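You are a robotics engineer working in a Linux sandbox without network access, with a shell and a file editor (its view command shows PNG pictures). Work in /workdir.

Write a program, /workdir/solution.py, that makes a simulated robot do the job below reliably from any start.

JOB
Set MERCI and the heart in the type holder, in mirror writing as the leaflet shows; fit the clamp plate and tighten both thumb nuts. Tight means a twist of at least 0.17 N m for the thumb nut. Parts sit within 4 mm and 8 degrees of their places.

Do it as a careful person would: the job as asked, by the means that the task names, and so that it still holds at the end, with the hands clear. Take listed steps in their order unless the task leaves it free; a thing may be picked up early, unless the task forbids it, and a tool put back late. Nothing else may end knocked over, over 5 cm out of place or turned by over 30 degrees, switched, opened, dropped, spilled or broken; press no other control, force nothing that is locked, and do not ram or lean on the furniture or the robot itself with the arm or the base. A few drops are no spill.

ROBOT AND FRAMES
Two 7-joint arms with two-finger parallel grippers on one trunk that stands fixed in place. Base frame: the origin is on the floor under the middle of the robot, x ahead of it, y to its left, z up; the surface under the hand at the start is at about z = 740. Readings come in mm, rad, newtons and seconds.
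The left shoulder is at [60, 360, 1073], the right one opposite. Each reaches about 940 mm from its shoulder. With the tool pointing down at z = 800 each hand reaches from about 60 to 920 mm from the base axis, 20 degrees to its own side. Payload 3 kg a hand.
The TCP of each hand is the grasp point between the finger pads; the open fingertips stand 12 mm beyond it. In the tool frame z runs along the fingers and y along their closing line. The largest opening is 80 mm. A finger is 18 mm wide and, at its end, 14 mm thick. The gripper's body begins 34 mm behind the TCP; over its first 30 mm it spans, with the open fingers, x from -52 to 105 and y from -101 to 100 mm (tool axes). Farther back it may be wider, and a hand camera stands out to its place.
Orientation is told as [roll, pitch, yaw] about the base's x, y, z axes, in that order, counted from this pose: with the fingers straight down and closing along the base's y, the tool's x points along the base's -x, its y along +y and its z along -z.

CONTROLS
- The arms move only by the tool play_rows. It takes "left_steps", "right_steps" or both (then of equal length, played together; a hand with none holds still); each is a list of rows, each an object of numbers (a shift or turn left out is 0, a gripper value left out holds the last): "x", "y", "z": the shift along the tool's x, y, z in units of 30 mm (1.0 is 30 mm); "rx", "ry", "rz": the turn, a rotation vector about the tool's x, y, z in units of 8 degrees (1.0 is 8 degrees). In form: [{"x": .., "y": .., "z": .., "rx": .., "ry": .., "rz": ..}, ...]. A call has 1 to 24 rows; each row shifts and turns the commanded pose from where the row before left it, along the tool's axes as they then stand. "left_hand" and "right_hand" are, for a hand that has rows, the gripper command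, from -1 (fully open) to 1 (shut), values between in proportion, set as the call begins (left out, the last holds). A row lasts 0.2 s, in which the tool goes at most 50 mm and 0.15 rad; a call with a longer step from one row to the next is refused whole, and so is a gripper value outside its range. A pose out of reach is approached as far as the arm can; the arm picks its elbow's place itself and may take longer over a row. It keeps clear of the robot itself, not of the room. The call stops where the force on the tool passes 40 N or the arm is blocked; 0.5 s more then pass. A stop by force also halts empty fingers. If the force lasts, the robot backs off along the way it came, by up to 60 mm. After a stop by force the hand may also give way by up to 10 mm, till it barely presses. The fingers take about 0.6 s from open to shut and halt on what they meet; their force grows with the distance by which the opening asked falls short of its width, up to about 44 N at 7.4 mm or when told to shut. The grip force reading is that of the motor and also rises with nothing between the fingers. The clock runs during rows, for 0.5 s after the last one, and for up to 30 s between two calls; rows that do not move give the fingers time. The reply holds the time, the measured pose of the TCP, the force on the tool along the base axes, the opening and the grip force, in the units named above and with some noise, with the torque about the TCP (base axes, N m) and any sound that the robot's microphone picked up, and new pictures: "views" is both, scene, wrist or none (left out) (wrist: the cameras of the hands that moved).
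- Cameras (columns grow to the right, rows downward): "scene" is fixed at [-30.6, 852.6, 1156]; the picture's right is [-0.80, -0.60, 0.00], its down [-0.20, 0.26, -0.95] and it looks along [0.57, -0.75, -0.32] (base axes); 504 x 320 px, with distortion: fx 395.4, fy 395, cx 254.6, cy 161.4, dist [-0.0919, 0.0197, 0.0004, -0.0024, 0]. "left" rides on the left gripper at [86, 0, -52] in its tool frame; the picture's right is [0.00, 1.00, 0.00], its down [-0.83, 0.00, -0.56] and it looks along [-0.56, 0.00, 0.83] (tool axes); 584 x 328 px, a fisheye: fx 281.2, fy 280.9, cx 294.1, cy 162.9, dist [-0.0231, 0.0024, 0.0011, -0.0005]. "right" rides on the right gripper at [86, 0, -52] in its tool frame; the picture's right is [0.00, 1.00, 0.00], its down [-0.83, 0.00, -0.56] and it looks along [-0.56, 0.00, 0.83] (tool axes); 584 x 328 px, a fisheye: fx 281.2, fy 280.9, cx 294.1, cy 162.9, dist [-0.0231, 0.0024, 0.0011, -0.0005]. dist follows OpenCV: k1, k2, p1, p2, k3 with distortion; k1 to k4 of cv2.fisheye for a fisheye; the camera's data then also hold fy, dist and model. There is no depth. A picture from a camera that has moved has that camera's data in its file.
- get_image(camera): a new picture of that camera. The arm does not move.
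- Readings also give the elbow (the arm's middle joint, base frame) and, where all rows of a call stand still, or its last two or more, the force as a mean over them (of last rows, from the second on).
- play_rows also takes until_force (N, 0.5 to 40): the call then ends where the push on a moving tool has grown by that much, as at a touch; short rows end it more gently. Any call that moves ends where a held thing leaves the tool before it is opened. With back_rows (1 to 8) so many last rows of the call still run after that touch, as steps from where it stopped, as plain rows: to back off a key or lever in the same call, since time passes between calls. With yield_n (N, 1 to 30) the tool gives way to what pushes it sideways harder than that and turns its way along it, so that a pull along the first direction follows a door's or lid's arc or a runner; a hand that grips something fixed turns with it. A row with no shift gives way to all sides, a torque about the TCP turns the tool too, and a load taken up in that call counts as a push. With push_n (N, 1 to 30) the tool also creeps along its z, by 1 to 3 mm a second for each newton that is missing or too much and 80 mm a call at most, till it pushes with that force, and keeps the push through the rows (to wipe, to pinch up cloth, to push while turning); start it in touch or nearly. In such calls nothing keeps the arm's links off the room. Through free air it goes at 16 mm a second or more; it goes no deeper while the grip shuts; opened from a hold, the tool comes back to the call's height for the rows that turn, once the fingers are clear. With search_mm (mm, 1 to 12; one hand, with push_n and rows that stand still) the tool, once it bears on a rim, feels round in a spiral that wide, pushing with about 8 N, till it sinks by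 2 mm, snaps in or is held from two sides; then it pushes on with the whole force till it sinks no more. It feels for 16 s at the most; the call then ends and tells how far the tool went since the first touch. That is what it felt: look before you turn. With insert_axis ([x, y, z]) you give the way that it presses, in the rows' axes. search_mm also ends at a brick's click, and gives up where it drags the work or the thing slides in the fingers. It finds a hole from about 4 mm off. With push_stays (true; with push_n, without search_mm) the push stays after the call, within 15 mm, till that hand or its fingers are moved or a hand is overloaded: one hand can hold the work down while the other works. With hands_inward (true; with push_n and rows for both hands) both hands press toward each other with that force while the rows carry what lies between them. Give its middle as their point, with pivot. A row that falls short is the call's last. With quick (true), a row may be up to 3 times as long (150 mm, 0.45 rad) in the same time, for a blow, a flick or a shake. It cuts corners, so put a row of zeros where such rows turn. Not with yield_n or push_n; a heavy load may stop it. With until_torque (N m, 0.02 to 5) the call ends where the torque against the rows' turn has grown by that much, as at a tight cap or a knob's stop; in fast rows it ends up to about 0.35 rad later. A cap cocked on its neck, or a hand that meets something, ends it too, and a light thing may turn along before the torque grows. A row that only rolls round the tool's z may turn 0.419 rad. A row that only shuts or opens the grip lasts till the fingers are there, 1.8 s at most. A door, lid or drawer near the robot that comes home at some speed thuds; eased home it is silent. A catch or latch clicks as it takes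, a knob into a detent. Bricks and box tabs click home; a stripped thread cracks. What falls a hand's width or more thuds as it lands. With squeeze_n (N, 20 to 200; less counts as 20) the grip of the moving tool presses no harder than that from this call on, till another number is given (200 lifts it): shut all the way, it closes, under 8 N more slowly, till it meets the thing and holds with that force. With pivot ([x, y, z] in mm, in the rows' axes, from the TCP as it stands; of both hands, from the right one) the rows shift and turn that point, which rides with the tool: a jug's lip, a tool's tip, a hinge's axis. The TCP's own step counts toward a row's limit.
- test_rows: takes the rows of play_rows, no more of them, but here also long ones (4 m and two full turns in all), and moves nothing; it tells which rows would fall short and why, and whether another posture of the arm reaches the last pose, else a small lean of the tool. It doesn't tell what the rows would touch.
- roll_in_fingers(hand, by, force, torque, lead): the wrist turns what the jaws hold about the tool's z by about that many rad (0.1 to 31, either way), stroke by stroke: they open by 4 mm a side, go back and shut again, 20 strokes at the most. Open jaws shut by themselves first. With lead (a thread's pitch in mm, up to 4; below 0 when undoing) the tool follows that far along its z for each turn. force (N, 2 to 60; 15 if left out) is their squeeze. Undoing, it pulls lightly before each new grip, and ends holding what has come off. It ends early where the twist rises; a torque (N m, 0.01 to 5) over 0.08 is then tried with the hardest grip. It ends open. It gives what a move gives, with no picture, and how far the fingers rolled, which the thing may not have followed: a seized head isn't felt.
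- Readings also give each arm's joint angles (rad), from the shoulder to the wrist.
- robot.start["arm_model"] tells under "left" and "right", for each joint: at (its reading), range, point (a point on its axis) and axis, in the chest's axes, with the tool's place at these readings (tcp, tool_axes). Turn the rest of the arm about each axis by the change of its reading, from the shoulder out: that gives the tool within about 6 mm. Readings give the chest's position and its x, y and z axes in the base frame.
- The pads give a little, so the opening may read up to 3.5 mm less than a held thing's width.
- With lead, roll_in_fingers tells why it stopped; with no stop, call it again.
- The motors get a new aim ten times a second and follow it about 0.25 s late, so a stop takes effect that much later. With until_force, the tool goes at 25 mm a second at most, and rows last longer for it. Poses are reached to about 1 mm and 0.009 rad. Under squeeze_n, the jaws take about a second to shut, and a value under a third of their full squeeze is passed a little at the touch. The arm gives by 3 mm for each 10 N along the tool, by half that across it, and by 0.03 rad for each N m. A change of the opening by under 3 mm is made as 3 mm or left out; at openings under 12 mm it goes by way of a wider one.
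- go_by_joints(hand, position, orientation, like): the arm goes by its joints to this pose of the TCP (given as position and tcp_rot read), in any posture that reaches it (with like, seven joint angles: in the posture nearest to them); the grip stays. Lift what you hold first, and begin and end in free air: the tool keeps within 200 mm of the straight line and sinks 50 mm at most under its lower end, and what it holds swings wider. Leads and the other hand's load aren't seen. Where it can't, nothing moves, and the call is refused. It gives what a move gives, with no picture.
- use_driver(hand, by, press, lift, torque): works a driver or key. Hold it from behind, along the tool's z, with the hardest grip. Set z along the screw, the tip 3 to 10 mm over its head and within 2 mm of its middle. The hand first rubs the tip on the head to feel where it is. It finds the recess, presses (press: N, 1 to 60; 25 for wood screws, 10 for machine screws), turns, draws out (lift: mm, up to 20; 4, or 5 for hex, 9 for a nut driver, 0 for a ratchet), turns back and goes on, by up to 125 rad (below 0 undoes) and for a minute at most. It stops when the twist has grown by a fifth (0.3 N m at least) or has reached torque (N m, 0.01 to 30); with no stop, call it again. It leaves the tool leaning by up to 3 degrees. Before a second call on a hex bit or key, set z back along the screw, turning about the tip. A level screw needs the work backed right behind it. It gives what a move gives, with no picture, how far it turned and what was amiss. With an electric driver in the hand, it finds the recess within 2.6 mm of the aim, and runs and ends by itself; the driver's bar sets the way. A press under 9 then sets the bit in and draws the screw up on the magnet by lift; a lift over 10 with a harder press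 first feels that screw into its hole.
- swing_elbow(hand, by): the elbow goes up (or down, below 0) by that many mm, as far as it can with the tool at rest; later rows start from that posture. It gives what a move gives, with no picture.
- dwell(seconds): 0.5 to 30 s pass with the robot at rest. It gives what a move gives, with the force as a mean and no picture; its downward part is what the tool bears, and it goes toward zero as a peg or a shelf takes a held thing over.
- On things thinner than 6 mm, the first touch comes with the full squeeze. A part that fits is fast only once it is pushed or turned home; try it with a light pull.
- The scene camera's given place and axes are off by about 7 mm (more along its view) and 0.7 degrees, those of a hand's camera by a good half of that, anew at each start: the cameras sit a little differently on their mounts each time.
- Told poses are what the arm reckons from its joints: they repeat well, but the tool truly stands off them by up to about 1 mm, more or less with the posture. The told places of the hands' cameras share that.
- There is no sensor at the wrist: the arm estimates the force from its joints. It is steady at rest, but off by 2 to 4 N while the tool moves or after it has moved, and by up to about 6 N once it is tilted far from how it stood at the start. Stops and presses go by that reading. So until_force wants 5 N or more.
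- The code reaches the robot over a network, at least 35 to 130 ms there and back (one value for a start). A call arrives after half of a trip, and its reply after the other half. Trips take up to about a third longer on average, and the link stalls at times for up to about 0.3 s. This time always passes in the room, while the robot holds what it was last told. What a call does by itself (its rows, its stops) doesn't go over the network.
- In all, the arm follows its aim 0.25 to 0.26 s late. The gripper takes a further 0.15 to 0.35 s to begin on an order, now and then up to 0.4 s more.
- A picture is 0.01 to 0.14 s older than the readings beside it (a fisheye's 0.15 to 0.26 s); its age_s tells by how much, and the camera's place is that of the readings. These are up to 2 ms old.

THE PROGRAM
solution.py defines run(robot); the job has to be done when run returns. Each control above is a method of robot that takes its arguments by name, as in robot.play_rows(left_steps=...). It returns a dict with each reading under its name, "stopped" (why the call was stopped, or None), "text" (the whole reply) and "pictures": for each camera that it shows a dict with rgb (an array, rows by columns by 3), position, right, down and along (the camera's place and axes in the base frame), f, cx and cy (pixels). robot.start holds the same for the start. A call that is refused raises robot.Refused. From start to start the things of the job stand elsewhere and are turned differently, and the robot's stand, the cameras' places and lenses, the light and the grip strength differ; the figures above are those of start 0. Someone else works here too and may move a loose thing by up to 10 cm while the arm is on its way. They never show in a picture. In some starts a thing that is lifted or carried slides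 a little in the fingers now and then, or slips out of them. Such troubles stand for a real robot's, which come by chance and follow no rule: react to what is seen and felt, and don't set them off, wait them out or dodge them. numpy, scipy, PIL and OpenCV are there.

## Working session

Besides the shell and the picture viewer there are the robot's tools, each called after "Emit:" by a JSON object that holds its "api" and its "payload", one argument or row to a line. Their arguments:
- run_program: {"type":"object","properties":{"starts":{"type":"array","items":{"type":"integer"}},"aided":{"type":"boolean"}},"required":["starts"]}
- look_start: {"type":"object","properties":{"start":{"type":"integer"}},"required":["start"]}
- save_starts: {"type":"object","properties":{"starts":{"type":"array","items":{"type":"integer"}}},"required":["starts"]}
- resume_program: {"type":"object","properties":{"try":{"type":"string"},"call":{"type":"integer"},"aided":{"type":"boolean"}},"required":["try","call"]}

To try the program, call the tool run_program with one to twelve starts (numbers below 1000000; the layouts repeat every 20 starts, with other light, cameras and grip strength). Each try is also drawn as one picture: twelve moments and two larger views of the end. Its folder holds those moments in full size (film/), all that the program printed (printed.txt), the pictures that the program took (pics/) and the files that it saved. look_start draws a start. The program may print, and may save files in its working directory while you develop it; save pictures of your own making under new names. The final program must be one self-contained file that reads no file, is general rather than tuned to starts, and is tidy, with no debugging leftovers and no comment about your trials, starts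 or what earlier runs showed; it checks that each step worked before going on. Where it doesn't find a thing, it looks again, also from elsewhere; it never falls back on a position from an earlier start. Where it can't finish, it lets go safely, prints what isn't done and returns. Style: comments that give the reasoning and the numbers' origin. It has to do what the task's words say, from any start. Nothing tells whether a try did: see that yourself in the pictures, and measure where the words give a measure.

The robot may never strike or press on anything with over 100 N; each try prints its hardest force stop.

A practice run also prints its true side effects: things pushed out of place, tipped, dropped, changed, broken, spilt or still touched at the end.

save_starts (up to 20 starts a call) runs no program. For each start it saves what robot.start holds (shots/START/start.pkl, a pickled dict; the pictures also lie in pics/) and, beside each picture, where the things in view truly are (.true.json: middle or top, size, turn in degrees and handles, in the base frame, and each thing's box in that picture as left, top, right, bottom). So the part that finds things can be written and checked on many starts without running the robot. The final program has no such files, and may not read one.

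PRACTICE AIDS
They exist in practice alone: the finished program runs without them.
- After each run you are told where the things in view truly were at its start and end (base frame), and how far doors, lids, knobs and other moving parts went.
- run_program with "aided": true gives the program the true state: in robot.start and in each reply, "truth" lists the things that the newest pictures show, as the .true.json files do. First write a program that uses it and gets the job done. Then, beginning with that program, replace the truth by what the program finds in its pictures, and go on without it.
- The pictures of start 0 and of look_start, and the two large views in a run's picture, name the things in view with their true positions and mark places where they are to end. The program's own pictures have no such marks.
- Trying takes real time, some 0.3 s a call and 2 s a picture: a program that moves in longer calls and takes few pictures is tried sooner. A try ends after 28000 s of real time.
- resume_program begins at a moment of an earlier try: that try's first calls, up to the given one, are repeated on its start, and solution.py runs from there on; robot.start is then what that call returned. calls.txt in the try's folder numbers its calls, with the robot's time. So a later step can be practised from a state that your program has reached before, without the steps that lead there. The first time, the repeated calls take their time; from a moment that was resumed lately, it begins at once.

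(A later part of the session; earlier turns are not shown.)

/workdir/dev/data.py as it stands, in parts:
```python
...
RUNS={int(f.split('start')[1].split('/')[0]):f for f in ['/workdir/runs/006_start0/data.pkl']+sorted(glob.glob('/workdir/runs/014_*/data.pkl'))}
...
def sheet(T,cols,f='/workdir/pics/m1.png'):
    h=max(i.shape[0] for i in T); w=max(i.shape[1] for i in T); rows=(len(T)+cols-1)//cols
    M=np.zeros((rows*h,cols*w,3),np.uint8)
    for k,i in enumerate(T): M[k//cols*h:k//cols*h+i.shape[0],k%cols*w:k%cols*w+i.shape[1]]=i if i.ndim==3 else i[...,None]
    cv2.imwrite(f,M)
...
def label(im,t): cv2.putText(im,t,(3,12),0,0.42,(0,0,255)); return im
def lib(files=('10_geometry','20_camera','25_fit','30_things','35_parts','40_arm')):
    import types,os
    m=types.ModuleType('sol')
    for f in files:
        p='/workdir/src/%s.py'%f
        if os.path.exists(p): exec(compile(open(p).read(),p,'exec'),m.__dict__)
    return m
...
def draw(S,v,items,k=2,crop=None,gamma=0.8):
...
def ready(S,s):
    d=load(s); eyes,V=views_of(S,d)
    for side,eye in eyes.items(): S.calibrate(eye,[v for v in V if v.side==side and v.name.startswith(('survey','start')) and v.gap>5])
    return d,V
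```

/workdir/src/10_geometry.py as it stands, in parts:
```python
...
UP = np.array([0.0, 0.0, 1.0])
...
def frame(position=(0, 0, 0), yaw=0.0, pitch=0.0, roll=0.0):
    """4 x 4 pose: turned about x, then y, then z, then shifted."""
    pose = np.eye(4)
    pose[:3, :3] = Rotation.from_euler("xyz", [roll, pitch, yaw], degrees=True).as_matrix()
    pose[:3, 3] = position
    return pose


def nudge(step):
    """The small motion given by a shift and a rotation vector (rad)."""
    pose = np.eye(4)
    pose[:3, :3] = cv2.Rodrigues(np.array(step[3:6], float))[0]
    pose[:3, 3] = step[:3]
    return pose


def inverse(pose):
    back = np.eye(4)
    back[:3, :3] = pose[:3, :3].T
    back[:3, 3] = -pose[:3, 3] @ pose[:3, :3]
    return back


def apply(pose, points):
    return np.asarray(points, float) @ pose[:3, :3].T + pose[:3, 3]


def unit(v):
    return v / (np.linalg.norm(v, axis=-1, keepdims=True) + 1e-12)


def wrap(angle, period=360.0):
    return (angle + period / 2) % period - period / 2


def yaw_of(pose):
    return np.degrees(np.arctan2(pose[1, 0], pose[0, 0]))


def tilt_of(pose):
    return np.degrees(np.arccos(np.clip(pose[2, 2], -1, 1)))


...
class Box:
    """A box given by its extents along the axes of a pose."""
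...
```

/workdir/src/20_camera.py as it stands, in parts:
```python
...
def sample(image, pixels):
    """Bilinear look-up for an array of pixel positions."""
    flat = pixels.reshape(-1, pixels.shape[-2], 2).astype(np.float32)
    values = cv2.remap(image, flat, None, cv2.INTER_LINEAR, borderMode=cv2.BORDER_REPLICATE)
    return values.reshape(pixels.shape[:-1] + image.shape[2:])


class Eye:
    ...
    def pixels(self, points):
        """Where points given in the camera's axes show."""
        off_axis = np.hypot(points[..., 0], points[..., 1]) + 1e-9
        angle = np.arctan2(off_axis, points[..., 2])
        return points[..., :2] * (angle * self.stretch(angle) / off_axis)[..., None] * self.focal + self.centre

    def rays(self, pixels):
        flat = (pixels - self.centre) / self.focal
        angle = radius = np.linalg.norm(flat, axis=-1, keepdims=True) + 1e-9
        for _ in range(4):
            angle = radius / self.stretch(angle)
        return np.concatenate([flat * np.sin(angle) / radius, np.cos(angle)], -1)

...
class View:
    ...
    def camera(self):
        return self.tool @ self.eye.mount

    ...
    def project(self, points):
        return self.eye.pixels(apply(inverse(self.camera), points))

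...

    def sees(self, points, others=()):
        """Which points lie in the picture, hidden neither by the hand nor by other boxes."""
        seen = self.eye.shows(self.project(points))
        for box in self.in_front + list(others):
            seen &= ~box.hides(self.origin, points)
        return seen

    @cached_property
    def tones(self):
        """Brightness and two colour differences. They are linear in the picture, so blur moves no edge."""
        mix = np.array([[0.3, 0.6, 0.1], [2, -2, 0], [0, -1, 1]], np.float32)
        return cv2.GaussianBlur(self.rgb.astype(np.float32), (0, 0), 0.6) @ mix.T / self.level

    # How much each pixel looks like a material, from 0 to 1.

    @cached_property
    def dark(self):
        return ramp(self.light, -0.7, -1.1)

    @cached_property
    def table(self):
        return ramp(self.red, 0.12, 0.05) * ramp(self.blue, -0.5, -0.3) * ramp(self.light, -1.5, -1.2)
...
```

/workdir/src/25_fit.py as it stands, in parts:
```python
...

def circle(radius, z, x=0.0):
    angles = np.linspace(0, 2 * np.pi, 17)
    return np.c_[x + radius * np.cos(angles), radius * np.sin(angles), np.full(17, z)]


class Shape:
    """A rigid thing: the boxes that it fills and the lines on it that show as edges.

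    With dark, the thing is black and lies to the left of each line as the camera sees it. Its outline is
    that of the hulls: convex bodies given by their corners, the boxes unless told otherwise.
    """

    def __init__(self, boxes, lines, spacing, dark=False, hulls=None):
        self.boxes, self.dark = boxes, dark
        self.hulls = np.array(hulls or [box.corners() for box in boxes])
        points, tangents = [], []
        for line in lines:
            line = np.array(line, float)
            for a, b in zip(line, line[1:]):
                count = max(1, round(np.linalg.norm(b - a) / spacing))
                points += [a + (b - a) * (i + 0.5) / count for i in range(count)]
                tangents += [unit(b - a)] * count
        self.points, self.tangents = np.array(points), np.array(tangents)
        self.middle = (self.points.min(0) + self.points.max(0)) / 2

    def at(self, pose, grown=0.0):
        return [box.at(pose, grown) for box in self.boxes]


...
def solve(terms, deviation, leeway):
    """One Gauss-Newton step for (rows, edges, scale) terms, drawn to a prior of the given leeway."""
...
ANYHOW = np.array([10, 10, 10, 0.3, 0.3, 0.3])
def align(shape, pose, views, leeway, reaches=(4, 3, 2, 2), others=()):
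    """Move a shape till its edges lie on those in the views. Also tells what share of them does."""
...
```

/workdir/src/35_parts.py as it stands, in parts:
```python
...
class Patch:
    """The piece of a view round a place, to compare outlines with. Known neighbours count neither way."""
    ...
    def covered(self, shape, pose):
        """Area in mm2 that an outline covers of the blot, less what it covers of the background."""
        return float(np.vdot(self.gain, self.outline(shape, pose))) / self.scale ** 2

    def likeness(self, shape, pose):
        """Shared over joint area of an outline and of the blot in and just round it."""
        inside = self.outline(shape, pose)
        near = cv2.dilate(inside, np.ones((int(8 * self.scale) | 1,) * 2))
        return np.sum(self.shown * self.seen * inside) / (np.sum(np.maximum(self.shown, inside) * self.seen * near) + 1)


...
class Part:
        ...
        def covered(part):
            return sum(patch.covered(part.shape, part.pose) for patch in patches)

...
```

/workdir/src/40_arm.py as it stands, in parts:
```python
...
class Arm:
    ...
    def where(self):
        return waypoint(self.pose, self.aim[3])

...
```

View /workdir/pics/m1.png

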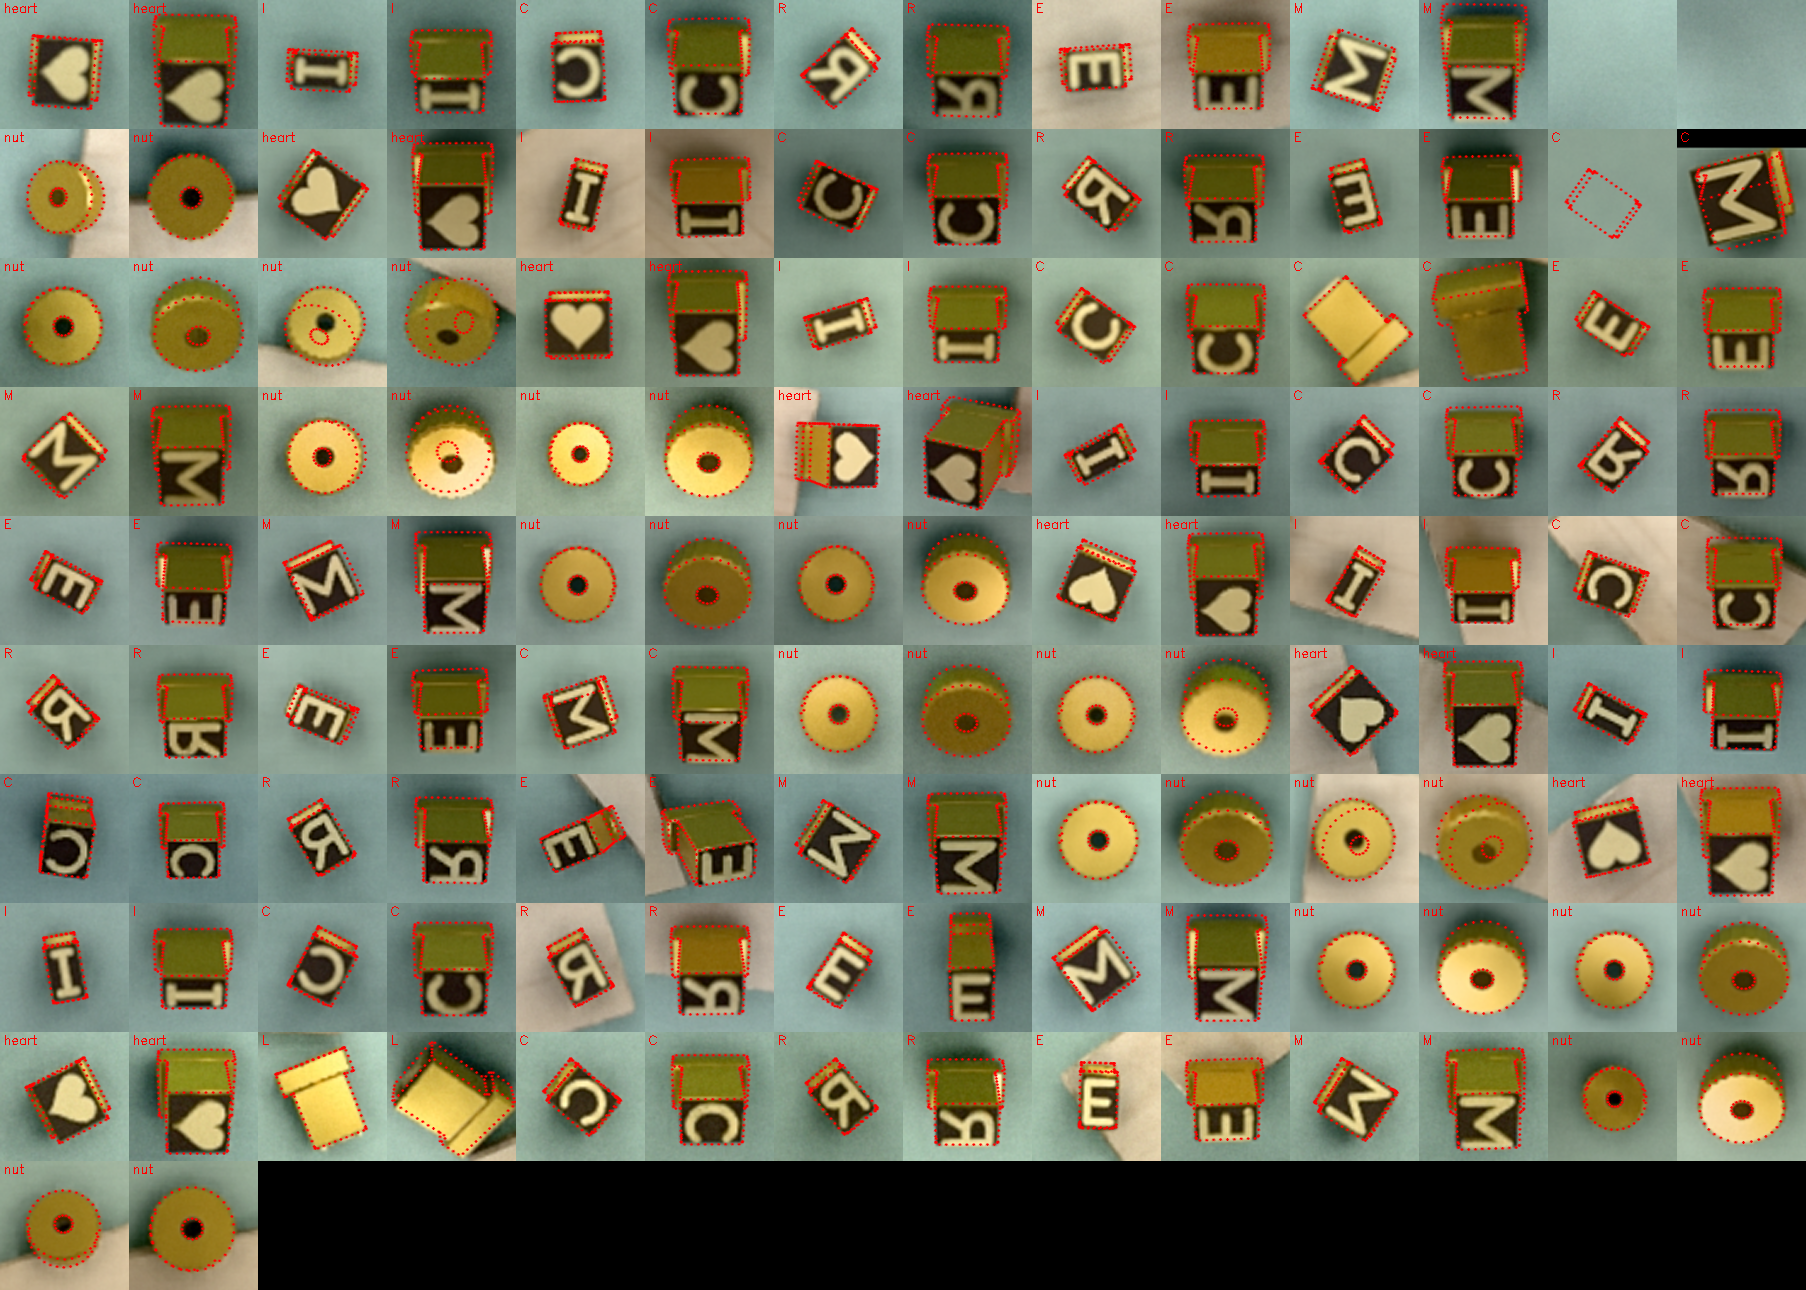

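```bash
cd /workdir; cat > dev/t13.py <<'E'
import sys,time; sys.path.insert(0,'dev')
from data import *
S=lib(); K={'letter %s stamp'%k.lower():k for k in 'MERCIAL'}; K['heart stamp']='heart'
acc={k:[] for k in K.values()}
g=np.arange(-13,13,1/14); P=np.stack(np.broadcast_arrays(g[None],-g[:,None],28.4),-1)
for s in RUNS:
    d,V=ready(S,s)
    for k,t in d['truth'].items():
        if k not in K or t['tilt']: continue
        kind=K[k]
        for v in [v for v in V if v.name==k+'/top']:
            pose=S.frame((*t['centre'][:2],t['foot_top_z'][0]),t['yaw'])
            if S.unit(v.origin-pose[:3,3])[2]<0.95: continue
            p=S.Patch(v,pose[:3,3]+[0,0,14],[]); best=None
            for dx in np.arange(-2,2.1,0.2):
              for dy in np.arange(-2,2.1,0.2):
                q=pose@S.frame((dx,dy,0)); c=p.covered(S.SHAPES[kind],q)
                if best is None or c>best[0]: best=(c,q)
            if p.likeness(S.SHAPES[kind],best[1])<0.8: continue
            acc[kind].append(S.sample(v.rgb.astype(np.float32)/v.level*140,v.project(S.apply(best[1],P))))
T=[]
for kind,a in acc.items():
    im=np.ascontiguousarray(np.mean(a,0).clip(0,255).astype(np.uint8)[:,:,::-1]); h=S.WIDTHS[kind]/2
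    px=lambda q:np.int32((np.array(q,float)*(1,-1)+13)*14)
    cv2.polylines(im,[px([(-h,-9),(h,-9),(h,9),(-h,9)])],True,(255,0,0))
    for l in S.STROKES[kind]: cv2.polylines(im,[px(np.array(l)*(2.2-h,6.6))],False,(0,0,255))
    for x in range(-12,13,2):
        for y in range(-12,13,2): cv2.circle(im,tuple(px((x,y))),1 if x and y else 2,(0,160,0),-1)
    T.append(label(im,'%s %d'%(kind,len(a))))
sheet(T,4)
E
python3 dev/t13.py
```

```text
(no output)
```

View /workdir/pics/m1.png

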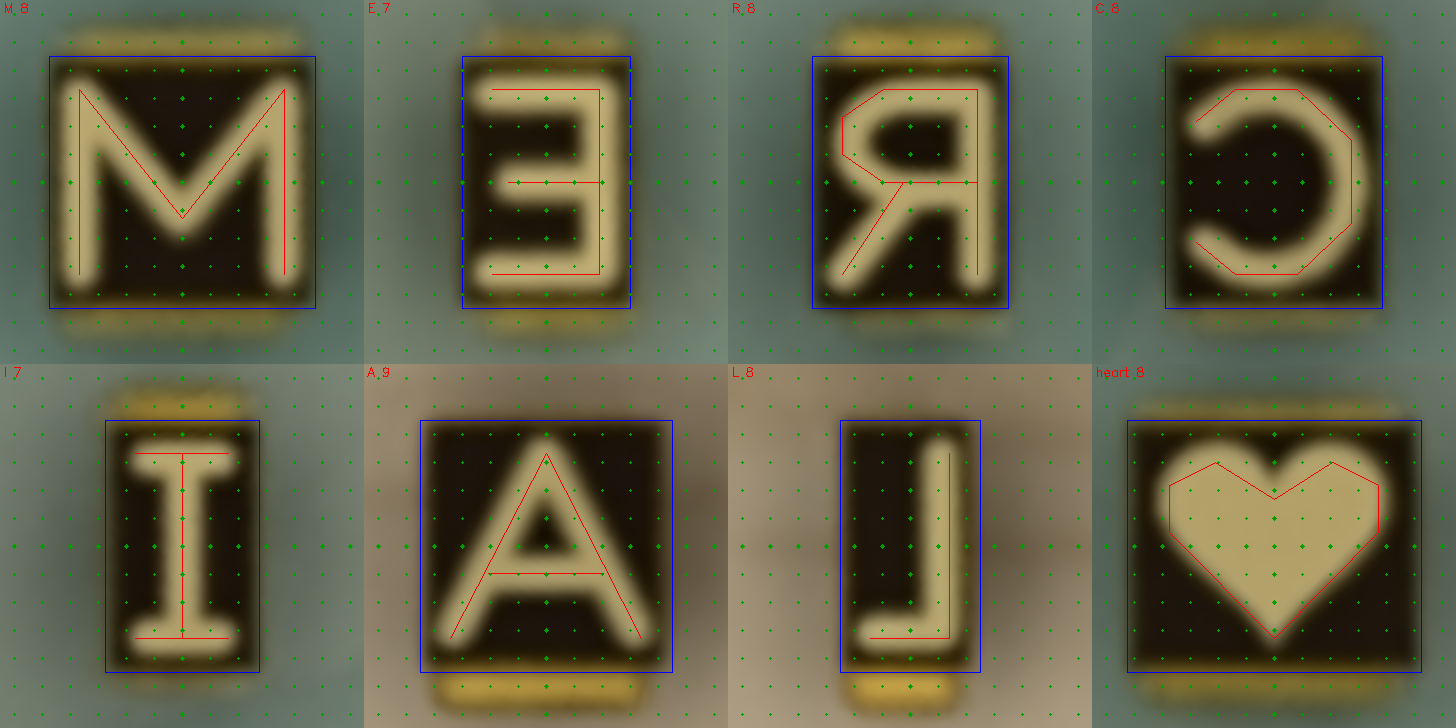

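```bash
cd /workdir; python3 - <<'E'
p='src/25_fit.py'; s=open(p).read()
s=s.replace('''    With dark, the thing is black and lies to the left of each line as the camera sees it. Its outline is
    that of the hulls: convex bodies given by their corners, the boxes unless told otherwise.
    """

    def __init__(self, boxes, lines, spacing, dark=False, hulls=None):
        self.boxes, self.dark = boxes, dark
        self.hulls = np.array(hulls or [box.corners() for box in boxes])
''','''    With dark, the thing is black and lies to the left of each line as the camera sees it. Its outline is
    that of the hulls: convex bodies given by their corners, the boxes unless told otherwise.
    """

    def __init__(self, boxes, lines=(), spacing=3.0, dark=False, hulls=None):
        self.boxes, self.dark = boxes, dark
        self.hulls = np.array(hulls or [box.corners() for box in boxes])
''').replace('''        self.middle = (self.points.min(0) + self.points.max(0)) / 2
''','').replace('''    def at(self, pose, grown=0.0):
        return [box.at(pose, grown) for box in self.boxes]
''','''    @cached_property
    def middle(self):
        return (self.hulls.min((0, 1)) + self.hulls.max((0, 1))) / 2

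    def at(self, pose, grown=0.0):
        return [box.at(pose, grown) for box in self.boxes]
''').replace('''def circle(radius, z, x=0.0):
    angles = np.linspace(0, 2 * np.pi, 17)
    return np.c_[x + radius * np.cos(angles), radius * np.sin(angles), np.full(17, z)]
''','''def circle(radius, z, x=0.0):
    angles = np.linspace(0, 2 * np.pi, 17)
    return np.c_[x + radius * np.cos(angles), radius * np.sin(angles), np.full(17, z)]
''')
open(p,'w').write(s)
E
cat > src/35_parts.py <<'E'

# ----------------------------------------------------------------------------- stamps and nuts

# A stamp's x runs across its letter and y up the letter. It stands on a foot 24 mm deep; its body is 18 mm deep.
WIDTHS = {"M": 19.0, "E": 12.0, "R": 14.0, "C": 15.5, "I": 11.0, "heart": 21.0, "A": 18.0, "L": 10.0}
FOOT, FACE, LETTER_TOP = 8.0, 27.5, 29.0
NUT_RADIUS, NUT_HEIGHT = 12.0, 11.0

# The middle lines of the strokes, 2.5 mm wide, as they show on the faces: mirrored.
STROKES = {
    "M": [[(-7.2, -6.4), (-7.2, 6.4), (0, -2.4), (7.2, 6.4), (7.2, -6.4)]],
    "E": [[(-4, 6.4), (4, 6.4), (4, -6.4), (-4, -6.4)], [(4, 0), (-2.6, 0)]],
    "R": [[(4.7, -6.4), (4.7, 6.4), (-1.5, 6.4), (-3.7, 5.2), (-4.5, 2.8), (-3.7, 0.6), (-1.5, -0.5), (4.7, -0.5)],
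          [(-0.5, -0.5), (-4.7, -6.4)]],
    "C": [[(6 * np.cos(a) - 0.4, 6.4 * np.sin(a)) for a in np.radians(range(-140, 141, 20))]],
    "I": [[(0, -6.4), (0, 6.4)], [(-2.7, 6.4), (2.7, 6.4)], [(-2.7, -6.4), (2.7, -6.4)]],
    "heart": [[(side * x, y) for x, y in ((0, -5.6), (5.8, 0.3), (7, 2.7), (6.2, 5.3), (4, 6.4), (2.2, 5.7), (0, 3.2))]
              for side in (1, -1)],
    "A": [[(-6.7, -6.4), (0, 6.4), (6.7, -6.4)], [(-4, -2), (4, -2)]],
    "L": [[(2.2, 6.4), (2.2, -6.4), (-2.8, -6.4)]],
}

SHAPES = {kind: Shape([Box((-width / 2, width / 2), (-12, 12), (0, FOOT)), Box((-width / 2, width / 2), (-9, 9), (FOOT, FACE))])
          for kind, width in WIDTHS.items()}
SHAPES["nut"] = Shape([Box((-11.5, 11.5), (-4.8, 4.8), (0, NUT_HEIGHT), frame(yaw=yaw)) for yaw in (0, 45, 90, 135)],
                      hulls=[np.vstack([circle(NUT_RADIUS, 0), circle(NUT_RADIUS, NUT_HEIGHT)])])
SHAPES["plate"] = PLATE


def marking(kind):
    """Points on a thing's top and how bright each should be: a cream letter on black, or a nut's dark hole."""
    scale, half = 10, 12
    canvas = np.zeros((2 * half * scale,) * 2, np.uint8)
    x, y = np.indices(canvas.shape)[::-1] / scale - half
    if kind == "nut":
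        canvas[np.hypot(x, y) > 3] = 255
        inside, z = np.hypot(x, y) < 7, NUT_HEIGHT
    else:
        lines = [np.int32(np.round(scale * (np.array(line) + half))) for line in STROKES[kind]]
        cv2.polylines(canvas, lines, False, 255, int(2.5 * scale))
        if kind == "heart":
            cv2.fillPoly(canvas, lines, 255)
        inside, z = (np.abs(x) < WIDTHS[kind] / 2 - 0.4) & (np.abs(y) < 8.6), LETTER_TOP - 0.6
    chosen = inside & (np.indices(canvas.shape) % 6 == 0).all(0)
    return np.c_[x[chosen], y[chosen], np.full(chosen.sum(), z)], cv2.GaussianBlur(canvas, (0, 0), 0.5 * scale)[chosen] / 255


MARKINGS = {kind: marking(kind) for kind in [*WIDTHS, "nut"]}


class Patch:
    """The piece of a view round a place, to compare stamps and nuts with. Known neighbours count neither way."""

    def __init__(self, view, place, neighbours):
        self.view, self.origin, self.to_camera = view, view.origin, inverse(view.camera)
        self.scale = view.eye.focal[0] / np.linalg.norm(place - view.origin)
        half = int(34 * self.scale)
        self.corner = np.round(view.project(place)) - half
        self.pixels = self.corner + np.indices((2 * half + 1,) * 2).T
        behind = apply(view.camera, 1000 * view.eye.rays(self.pixels))
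        self.shown = sample(view.part, self.pixels)
        self.face = np.dstack([sample(view.tones, self.pixels)[..., 0], view.sees(behind)]).astype(np.float32)
        # Brass that glares is bleached, so what is overexposed tells nothing either.
        glare = (sample(view.rgb[..., 0], self.pixels) > 248) & (self.shown < 0.9)
        self.seen = view.sees(behind, neighbours) & ~glare
        self.gain = ((2 * self.shown - 1) * self.seen).astype(np.float32)

    def project(self, pose, points):
        return self.view.eye.pixels(apply(self.to_camera @ pose, points)) - self.corner

    def middle(self, place):
        """The middle of the blot nearest to a place."""
        pixel = self.view.project(place)
        for _ in range(6):
            weights = self.shown * self.seen * (np.linalg.norm(self.pixels - pixel, axis=-1) < 19 * self.scale) + 1e-6
            pixel = np.tensordot(weights, self.pixels, 2) / weights.sum()
        return pixel

    def outline(self, kind, pose):
        mask = np.zeros(self.gain.shape, np.uint8)
        for corners in self.project(pose, SHAPES[kind].hulls):
            cv2.fillConvexPoly(mask, cv2.convexHull(np.int32(16 * corners)), 1, cv2.LINE_4, 4)
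        return mask

    def covered(self, kind, pose):
        """What an outline covers of the blot, less what it covers of the background; a part shows about 500 mm2."""
        return float(np.vdot(self.gain, self.outline(kind, pose))) / self.scale ** 2 / 500

    def likeness(self, kind, pose):
        """Shared over joint area of an outline and of the blot in and just round it."""
        inside = self.outline(kind, pose)
        near = cv2.dilate(inside, np.ones((int(8 * self.scale) | 1,) * 2))
        return np.sum(self.shown * self.seen * inside) / (np.sum(np.maximum(self.shown, inside) * self.seen * near) + 1)

    def marked(self, kind, pose):
        """Correlation of a thing's marking with what shows there, and how squarely the camera sees that."""
        facing = unit(self.origin - pose[:3, 3]) @ pose[:3, 2]
        points, bright = MARKINGS[kind]
        shown, weights = sample(self.face, self.project(pose, points)).T
        if facing < 0.45 or weights.mean() < 0.5:
            return 0.0, 0.0
        a, b = (values - values @ weights / weights.sum() for values in (shown, bright))
        return (a * b) @ weights / np.sqrt((a * a) @ weights * ((b * b) @ weights) + 1e-9), facing


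def marking_match(kind, pose, patches):
    values, weights = np.array([patch.marked(kind, pose) for patch in patches]).T
    return values @ weights / (weights.sum() + 1e-9)


def merit(kind, pose, patches):
    """Outline and marking together. The square keeps chance matches of a marking, up to 0.4, from counting much."""
    marked = marking_match(kind, pose, patches)
    return np.mean([patch.covered(kind, pose) for patch in patches]) + 0.5 * marked * abs(marked)


def climb(kind, pose, patches, free=(True,) * 6, sizes=(1.6, 0.8, 0.4, 0.2)):
    """Shift and turn a thing along its free axes, in ever smaller steps, while its merit grows."""
    best = merit(kind, pose, patches)
    # Turns go about its middle and about its top; the latter keep a marking that fits in place.
    middle = SHAPES[kind].middle
    for size in sizes:
        steps = np.diag([size] * 3 + [size / 14] * 3)[list(free)]
        moves = [frame(pivot) @ nudge(sign * step) @ frame(-pivot) for step in steps for sign in (1, -1)
                 for pivot in ([middle, 2 * middle] if step[3:5].any() else [middle])]
        for _ in range(8):
            before = best
            for move in moves:
                value = merit(kind, pose @ move, patches)
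                if value > best:
                    best, pose = value, pose @ move
            if best - before < 1e-3:
                break
    return best, pose


class Part:
    """A loose thing with its pose and the close views that it was found in."""

    def __init__(self, kind, pose, views=()):
        self.kind, self.pose, self.views = kind, pose, list(views)
        self.shape = SHAPES[kind]
        self.likeness = self.marked = 0.0

    @property
    def centre(self):
        return apply(self.pose, self.shape.middle)

    @property
    def up(self):
        """Which of its axes is the most upright."""
        return np.arange(3) == np.argmax(np.abs(self.pose[2, :3]))

    @property
    def sliding(self):
        """The axes along and about which it can move on what it rests on."""
        return np.r_[~self.up, self.up]

    @property
    def named(self):
        """Whether its kind is certain. The outline of a stamp that hides its face tells only about how wide it is."""
        return self.kind not in WIDTHS or self.marked > 0.65

    def boxes(self, grown=0.0):
        return self.shape.at(self.pose, grown)

    def refit(self, views, free, neighbours=()):
        """Correct the pose along the free axes, and tell whether the views show the thing there."""
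        if self.kind == "plate":
            self.pose, self.likeness = align(PLATE, self.pose, views, np.where(free, ANYHOW, 1e-5), (8, 5, 3, 2), neighbours)
            return self.likeness > 0.6
        patches = [Patch(view, self.centre, neighbours) for view in views]
        _, self.pose = climb(self.kind, self.pose, patches, free)
        self.likeness = np.mean([patch.likeness(self.kind, self.pose) for patch in patches])
        self.marked = marking_match(self.kind, self.pose, patches)
        return self.likeness > 0.8 or (self.likeness > 0.6 and self.marked > 0.65)

    def settle(self, levels, neighbours=()):
        """Lay a thing that is nearly flat on one of the levels exactly on it, which sharpens the fit."""
        up = self.pose[:3, :3] @ (self.up * np.sign(self.pose[2, :3]))
        # On the edge of a 6 mm board a stamp or nut leans by 14 degrees or more, the long plate by 2.
        if up[2] > np.cos(np.radians(1.5 if self.kind == "plate" else 7)):
            pose = frame(self.centre) @ nudge(np.r_[0, 0, 0, np.cross(up, UP)]) @ frame(-self.centre) @ self.pose
            lifts = np.array(levels) - apply(pose, self.shape.hulls)[..., 2].min()
            lift = lifts[np.argmin(np.abs(lifts))]
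            self.pose = frame((0, 0, lift if abs(lift) < 3.1 else 0)) @ pose
        return self.refit(self.views, self.sliding, neighbours)


def meeting_point(patches, place):
    """The point nearest to the rays through the blot's middle in all views."""
    normal, side = 0.01 * np.eye(3), 0.01 * place
    for patch in patches:
        ray = patch.view.camera[:3, :3] @ patch.view.eye.rays(patch.middle(place))
        across = np.eye(3) - np.outer(ray, ray)
        normal, side = normal + across, side + across @ patch.origin
    return np.linalg.solve(normal, side)


def recognise(views, place, neighbours):
    """The stamp or nut near a place that best explains two or more close views.

    Every kind is tried in every way to rest (a stamp on its foot, side, front or face, a nut flat or on
    its rim) and at every turn. The most promising poses are refined, first roughly and then finely.
    """
    patches = [Patch(view, place, neighbours) for view in views]
    centre = meeting_point(patches, place)
    rests = [(kind, rest, 15) for kind in WIDTHS for rest in (frame(), frame(pitch=90), frame(pitch=-90))]
    rests += [(kind, frame(roll=roll), 15) for kind in WIDTHS for roll in (98, -98, 180)]
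    rests += [("nut", frame(), 360), ("nut", frame(roll=90), 15)]
    tried = []
    for kind, rest, step in rests:
        poses = [frame(centre, yaw) @ rest @ frame(-SHAPES[kind].middle) for yaw in range(0, 360, step)]
        poses.sort(key=lambda pose: -merit(kind, pose, patches))
        tried.append((merit(kind, poses[0], patches), kind, poses[0]))
    return tried
E
echo
```

```text
(no output)
```

```bash
cd /workdir; python3 - <<'E'
p='src/35_parts.py'; s=open(p).read()
a=s.index("def merit("); b=s.index("class Part:")
s=s[:a]+'''def coverage(kind, pose, patches):
    return sum(patch.covered(kind, pose) for patch in patches) / len(patches)


def merit(kind, pose, patches):
    """Outline and marking together. The square keeps chance matches of a marking, up to 0.4, from counting much."""
    marked = marking_match(kind, pose, patches)
    return coverage(kind, pose, patches) + 0.5 * marked * abs(marked)


def climb(score, kind, pose, patches, sizes, free=(True,) * 6):
    """Shift and turn a thing along its free axes, in steps of the given sizes, while its score grows."""
    best = score(kind, pose, patches)
    # It tilts about its middle or about its top; the latter keeps a marking that fits in place.
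    middle = SHAPES[kind].middle
    for size in sizes:
        steps = np.diag([size] * 3 + [size / 14] * 3)[list(free)]
        moves = [frame(pivot) @ nudge(sign * step) @ frame(-pivot) for step in steps for sign in (1, -1)
                 for pivot in ([middle, 2 * middle] if step[3:5].any() else [middle])]
        for _ in range(8):
            before = best
            for move in moves:
                value = score(kind, pose @ move, patches)
                if value > best:
                    best, pose = value, pose @ move
            if best - before < 1e-3:
                break
    return best, kind, pose


'''+s[b:]
s=s.replace("_, self.pose = climb(self.kind, self.pose, patches, free)","_, _, self.pose = climb(merit, self.kind, self.pose, patches, (1.6, 0.8, 0.4, 0.2), free)")
a=s.index("def recognise(")
s=s[:a]+'''def best_of(entries, count):
    return sorted(entries, key=lambda entry: -entry[0])[:count]


def recognise(views, place, neighbours):
    """The stamp or nut near a place that best explains two or more close views.

    A narrow, a middling and a wide stamp are tried on their foot, side, front and face, and a nut flat and
    on its rim, each at every turn. Into the outlines that fit best go all letters, both ways round.
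    """
    patches = [Patch(view, place, neighbours) for view in views]
    centre = meeting_point(patches, place)

    def turned(kinds, rest, yaws):
        poses = [(kind, frame(centre, yaw) @ rest @ frame(-SHAPES[kind].middle)) for kind in kinds for yaw in yaws]
        return best_of([(coverage(kind, pose, patches), kind, pose) for kind, pose in poses], 1)[0][1:]

    outlines = [climb(coverage, *turned(("I", "C", "heart"), rest, range(first, first + 90, 15)), patches, (1.6, 0.8))
                for rest, period in ((frame(), 180), (frame(pitch=90), 360), (frame(roll=98), 360), (frame(roll=180), 180))
                for first in range(0, period, 90)]
    fits = [climb(merit, *turned(["nut"], rest, range(0, 180, 15)), patches, (1.6, 0.8)) for rest in (frame(), frame(roll=90))]
    for _, _, pose in best_of(outlines, 3):
        fits += [climb(merit, kind, pose @ frame(yaw=yaw), patches, (1.0,), [True] * 3 + [False] * 2 + [True])
                 for kind in WIDTHS for yaw in (0, 180)]
    _, kind, pose = best_of([climb(merit, *fit[1:], patches, (1.6, 0.8, 0.4)) for fit in best_of(fits, 5)], 1)[0]
    if kind == "nut" and pose[2, 2] < 0:
        pose = pose @ frame((0, 0, NUT_HEIGHT), roll=180)
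    return Part(kind, pose, views)
'''
open(p,'w').write(s)
E
cat > dev/t12.py <<'E'
import sys,time; sys.path.insert(0,'dev')
from data import *
S=lib(); T=[]; rng=np.random.default_rng(0)
K={'letter %s stamp'%k.lower():k for k in 'MERCIAL'}; K['heart stamp']='heart'
for s in [int(a) for a in sys.argv[1:]] or RUNS:
    d,V=ready(S,s)
    for k,t in d['truth'].items():
        vs=[v for v in V if v.name.split('/')[0]==k][:2]
        if len(vs)<2: continue
        t0=time.time(); c=np.array(t['centre'],float)
        p=S.recognise(vs,np.r_[c[:2]+rng.normal(0,3,2),750],[])
        tilt=S.tilt_of(p.pose); z0=p.centre[2]; ok=p.settle([740,746])
        print(s,'%-5s %-5s'%(K.get(k,'nut'),p.kind),'ok' if ok else 'NO','lk %.2f mk %.2f'%(p.likeness,p.marked),'| d',(p.centre-c).round(1),'dz0 %.1f'%(z0-p.centre[2]),'yaw %.1f tilt %.1f/%d'%(S.wrap(S.yaw_of(p.pose)-t['yaw']) if p.kind!='nut' else 0,tilt,t['tilt']),'%.1fs'%(time.time()-t0),'' if K.get(k,'nut')==p.kind else '<<<<<')
        for v in vs: T.append(label(draw_part(S,v,[p],1.7,(c,38)),p.kind))
sheet(T,14)
E
cat >> dev/data.py <<'E'
def draw_part(S,v,parts,k=2,crop=None):
    im=draw(S,v,[],k,crop); o=np.zeros(2) if crop is None else np.round(v.project(np.array(crop[0],float)))-crop[1]
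    for p in parts:
        for h in p.shape.hulls:
            q=(v.project(S.apply(p.pose,h))-o+0.5)*k-0.5
            cv2.polylines(im,[cv2.convexHull(np.int32(q*16))],True,(0,0,255),1,cv2.LINE_AA,4)
        lines=[S.circle(3,11)] if p.kind=='nut' else [np.c_[l,np.full(len(l),28.4)] for l in S.STROKES.get(p.kind,[])]
        for l in lines: cv2.polylines(im,[np.int32(((v.project(S.apply(p.pose,l))-o+0.5)*k-0.5)*16)],False,(255,0,0),1,cv2.LINE_AA,4)
    return im
E
(python3 dev/t12.py 0 11 14 16 > /tmp/a.txt; cp pics/m1.png pics/m2.png) & (sleep 20; python3 dev/t12.py 18 2 5 6 7 > /tmp/b.txt); wait; cat /tmp/a.txt /tmp/b.txt
```

```text
0 heart heart ok lk 0.91 mk 0.96 | d [ 0.6 -0.3 -0.2] dz0 -0.0 yaw -1.3 tilt 1.4/0 0.7s 
0 I     I     ok lk 0.86 mk 0.60 | d [-0.7  0.8  0.1] dz0 0.0 yaw -132.9 tilt 88.2/90 0.7s 
0 C     M     ok lk 0.92 mk 0.00 | d [ 0.4 -0.9 -0.7] dz0 0.0 yaw 47.5 tilt 83.1/90 0.6s <<<<<
0 R     R     ok lk 0.88 mk 0.80 | d [ 0.4 -0.2 -0.2] dz0 -2.4 yaw -0.4 tilt 1.8/0 0.5s 
0 E     E     ok lk 0.88 mk 0.95 | d [ 0.4  0.3 -0.2] dz0 0.5 yaw -0.0 tilt 0.6/0 0.7s 
0 M     M     ok lk 0.92 mk 0.92 | d [-0.5 -0.2 -0.2] dz0 0.4 yaw 0.1 tilt 0.2/0 0.6s 
0 nut   nut   ok lk 0.95 mk 0.94 | d [ 1.  -0.2 -0.5] dz0 1.3 yaw 0.0 tilt 2.3/0 0.6s 
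0 nut   nut   ok lk 0.92 mk 0.94 | d [ 0.2  0.8 -0.5] dz0 0.7 yaw 0.0 tilt 3.3/0 0.6s 
0 A     A     ok lk 0.87 mk 0.88 | d [ 0.3 -0.2 -0.2] dz0 0.2 yaw 0.4 tilt 3.0/0 0.5s 
0 L     L     ok lk 0.86 mk 0.89 | d [-0.  -0.4 -0.2] dz0 0.0 yaw -0.0 tilt 1.6/0 0.6s 
11 heart heart ok lk 0.92 mk 0.97 | d [ 0.7 -0.6 -0.2] dz0 -0.8 yaw 0.5 tilt 1.8/0 0.7s 
11 I     I     ok lk 0.87 mk 0.95 | d [ 0.2 -0.9 -0.2] dz0 0.4 yaw 0.4 tilt 2.3/0 0.8s 
11 C     C     ok lk 0.89 mk 0.80 | d [ 0.5 -0.4 -0.2] dz0 1.9 yaw 2.4 tilt 1.7/0 0.7s 
11 R     R     ok lk 0.90 mk 0.91 | d [ 0.7  0.5 -0.2] dz0 0.4 yaw 2.4 tilt 0.2/0 0.6s 
11 E     E     ok lk 0.89 mk 0.88 | d [ 0.4 -0.8 -0.2] dz0 1.0 yaw 0.5 tilt 6.6/0 0.6s 
11 M     M     ok lk 0.89 mk 0.76 | d [ 0.3  0.2 -0.2] dz0 1.5 yaw 0.9 tilt 3.3/0 0.6s 
11 nut   L     NO lk 0.02 mk 0.60 | d [-38.2  38.5 -59.5] dz0 -0.3 yaw -92.6 tilt 51.3/0 1.1s <<<<<
11 nut   nut   ok lk 0.92 mk 0.98 | d [1.1 0.4 1.2] dz0 0.0 yaw 0.0 tilt 30.6/29 0.5s 
14 heart heart ok lk 0.93 mk 0.94 | d [ 0.2 -0.3 -0.2] dz0 0.3 yaw 0.1 tilt 3.3/0 0.6s 
14 I     I     ok lk 0.88 mk 0.87 | d [ 0.4 -0.  -0.2] dz0 0.1 yaw 0.6 tilt 5.0/0 0.6s 
14 C     C     ok lk 0.94 mk 0.89 | d [ 0.5  0.4 -0.2] dz0 0.4 yaw 2.2 tilt 0.0/0 0.6s 
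14 R     R     ok lk 0.91 mk 0.90 | d [ 1.2  0.1 -0.2] dz0 1.1 yaw 0.2 tilt 0.0/0 0.6s 
14 E     E     ok lk 0.88 mk 0.91 | d [ 0.8  0.  -0.2] dz0 0.9 yaw 1.0 tilt 4.7/0 0.7s 
14 M     L     NO lk 0.45 mk 0.44 | d [1.1 1.6 6.8] dz0 0.0 yaw 5.8 tilt 19.2/0 0.7s <<<<<
14 nut   nut   ok lk 0.93 mk 0.91 | d [ 0.8 -0.7 -0.5] dz0 1.6 yaw 0.0 tilt 2.3/0 0.6s 
14 nut   nut   ok lk 0.93 mk 0.96 | d [1.2 0.3 2. ] dz0 0.0 yaw 0.0 tilt 19.8/18 0.6s 
16 heart heart ok lk 0.94 mk 0.95 | d [ 0.2 -1.  -0.2] dz0 0.2 yaw -0.7 tilt 2.3/0 0.7s 
16 I     I     ok lk 0.90 mk 0.95 | d [-0.1  0.4 -0.2] dz0 0.4 yaw 179.1 tilt 1.6/0 0.7s 
16 C     C     ok lk 0.93 mk 0.93 | d [ 0.9 -0.8 -0.2] dz0 0.6 yaw 1.2 tilt 1.2/0 0.6s 
16 R     A     ok lk 0.92 mk 0.00 | d [ 1.4 -1.6 -1.3] dz0 0.0 yaw 59.0 tilt 80.3/90 0.6s <<<<<
16 E     E     ok lk 0.95 mk 0.94 | d [ 0.1 -0.8 -0.2] dz0 1.4 yaw -0.5 tilt 0.0/0 0.6s 
16 M     M     ok lk 0.93 mk 0.91 | d [ 0.4 -0.7 -0.2] dz0 0.4 yaw -0.5 tilt 1.7/0 0.7s 
16 nut   nut   ok lk 0.93 mk 0.97 | d [ 0.8  0.7 -0.5] dz0 0.6 yaw 0.0 tilt 5.5/0 0.5s 
16 nut   nut   ok lk 0.92 mk 0.96 | d [ 0.5  0.3 -0.5] dz0 1.1 yaw 0.0 tilt 3.3/0 0.6s 
18 heart heart ok lk 0.91 mk 0.94 | d [ 0.6 -0.6 -0.6] dz0 0.0 yaw -0.6 tilt 23.1/21 0.7s 
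18 I     I     ok lk 0.90 mk 0.95 | d [ 1.1  0.2 -0.2] dz0 0.6 yaw -179.0 tilt 1.6/0 0.6s 
18 C     C     ok lk 0.89 mk 0.86 | d [ 0.3  0.2 -0.2] dz0 1.3 yaw 0.5 tilt 0.0/0 0.6s 
18 R     R     ok lk 0.89 mk 0.84 | d [ 0.4  0.  -0.2] dz0 2.0 yaw 0.2 tilt 0.0/0 0.6s 
18 E     E     ok lk 0.88 mk 0.85 | d [-0.1  0.4 -0.2] dz0 1.3 yaw -0.1 tilt 1.6/0 0.7s 
18 M     M     ok lk 0.88 mk 0.86 | d [-0.6  0.3 -0.2] dz0 0.8 yaw 0.8 tilt 1.3/0 0.6s 
18 nut   nut   ok lk 0.96 mk 0.98 | d [ 1.4 -0.5 -0.5] dz0 0.1 yaw 0.0 tilt 3.3/0 0.6s 
18 nut   nut   ok lk 0.95 mk 0.96 | d [ 0.7 -0.1 -0.5] dz0 -0.2 yaw 0.0 tilt 1.6/0 0.6s 
2 heart heart ok lk 0.92 mk 0.91 | d [ 0.  -0.5 -0.2] dz0 1.2 yaw 1.4 tilt 0.2/0 0.7s 
2 I     I     ok lk 0.86 mk 0.81 | d [ 0.6 -0.1 -0.2] dz0 1.2 yaw -1.1 tilt 1.4/0 0.6s 
2 C     C     ok lk 0.87 mk 0.75 | d [ 0.6 -0.2 -0.2] dz0 2.2 yaw 1.2 tilt 2.0/0 0.6s 
2 R     R     ok lk 0.91 mk 0.91 | d [ 0.2 -1.  -0.2] dz0 0.8 yaw -0.0 tilt 0.7/0 0.6s 
2 E     E     ok lk 0.83 mk 0.74 | d [-0.7 -0.5 -0.2] dz0 1.1 yaw 0.2 tilt 1.6/0 0.7s 
2 M     M     ok lk 0.94 mk 0.92 | d [ 0.6 -0.  -0.2] dz0 1.1 yaw -0.5 tilt 1.8/0 0.6s 
2 nut   nut   ok lk 0.95 mk 0.95 | d [-0.1 -0.8 -0.5] dz0 0.3 yaw 0.0 tilt 1.7/0 0.6s 
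2 nut   nut   ok lk 0.91 mk 0.86 | d [ 0.3 -0.2 -0.5] dz0 2.8 yaw 0.0 tilt 3.5/0 0.6s 
5 heart heart ok lk 0.93 mk 0.96 | d [ 0.1 -0.6 -0.2] dz0 0.5 yaw 0.6 tilt 2.3/0 0.7s 
5 I     I     ok lk 0.86 mk 0.86 | d [ 0.4 -0.7 -0.2] dz0 0.5 yaw 0.4 tilt 3.3/0 0.8s 
5 C     C     ok lk 0.89 mk 0.86 | d [-0.1 -0.5 -0.2] dz0 0.5 yaw 1.6 tilt 0.3/0 0.6s 
5 R     R     ok lk 0.88 mk 0.90 | d [-0.5 -0.1 -0.2] dz0 1.1 yaw -0.1 tilt 0.9/0 0.7s 
5 E     E     ok lk 0.91 mk 0.92 | d [ 0.2 -0.4  0.5] dz0 0.0 yaw 0.2 tilt 17.7/18 0.6s 
5 M     M     ok lk 0.93 mk 0.91 | d [-0.  -0.7 -0.2] dz0 -0.4 yaw 0.9 tilt 1.3/0 0.7s 
5 nut   nut   ok lk 0.95 mk 0.96 | d [ 0.2  0.2 -0.5] dz0 0.9 yaw 0.0 tilt 4.7/0 0.6s 
5 nut   nut   ok lk 0.91 mk 0.99 | d [-0.2 -0.4  0.5] dz0 0.6 yaw 0.0 tilt 5.1/0 0.7s 
6 heart heart ok lk 0.92 mk 0.96 | d [-0.5  0.  -0.2] dz0 -0.7 yaw 0.5 tilt 1.6/0 0.7s 
6 I     I     ok lk 0.90 mk 0.91 | d [-0.  -0.5 -0.2] dz0 0.4 yaw -179.2 tilt 1.6/0 0.7s 
6 C     C     ok lk 0.91 mk 0.93 | d [-0.9 -0.1 -0.2] dz0 -0.3 yaw -0.2 tilt 1.6/0 0.6s 
6 R     R     ok lk 0.88 mk 0.91 | d [-0.3 -0.  -0.2] dz0 1.3 yaw -0.6 tilt 3.3/0 0.6s 
6 E     E     ok lk 0.89 mk 0.91 | d [-0.3 -0.5 -0.2] dz0 1.4 yaw -1.0 tilt 1.7/0 0.6s 
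6 M     M     ok lk 0.89 mk 0.88 | d [-0.  -0.1 -0.2] dz0 0.7 yaw 1.0 tilt 0.0/0 0.6s 
6 nut   nut   ok lk 0.95 mk 0.93 | d [ 0.3  0.7 -0.5] dz0 0.7 yaw 0.0 tilt 2.3/0 0.6s 
6 nut   nut   ok lk 0.95 mk 0.93 | d [ 0.6  0.5 -0.5] dz0 0.5 yaw 0.0 tilt 0.0/0 0.6s 
7 heart heart ok lk 0.93 mk 0.96 | d [ 0.4  0.4 -0.2] dz0 0.3 yaw -0.3 tilt 1.8/0 0.8s 
7 I     L     ok lk 0.84 mk 0.67 | d [ 0.1 -0.2  0.8] dz0 0.0 yaw 81.2 tilt 64.8/90 0.6s <<<<<
7 C     C     ok lk 0.91 mk 0.93 | d [ 0.4  0.1 -0.2] dz0 0.2 yaw -1.0 tilt 0.2/0 0.6s 
7 R     R     ok lk 0.88 mk 0.87 | d [ 0.9  1.1 -0.2] dz0 1.5 yaw -0.3 tilt 1.6/0 0.6s 
7 E     E     ok lk 0.92 mk 0.82 | d [ 0.1  0.3 -0.2] dz0 1.2 yaw 0.6 tilt 1.5/0 0.7s 
7 M     M     ok lk 0.94 mk 0.94 | d [ 0.5  0.3 -0.2] dz0 -0.1 yaw 0.1 tilt 1.3/0 0.7s 
7 nut   nut   ok lk 0.89 mk 0.97 | d [-0.4  0.4 -0.5] dz0 0.5 yaw 0.0 tilt 5.8/0 0.5s 
7 nut   nut   ok lk 0.91 mk 0.98 | d [ 0.6 -0.9  1.6] dz0 0.0 yaw 0.0 tilt 23.1/23 0.6s 
```

```bash
cd /workdir; python3 dev/t12.py 0 16 7 2 >/dev/null
```

```text
(no output)
```

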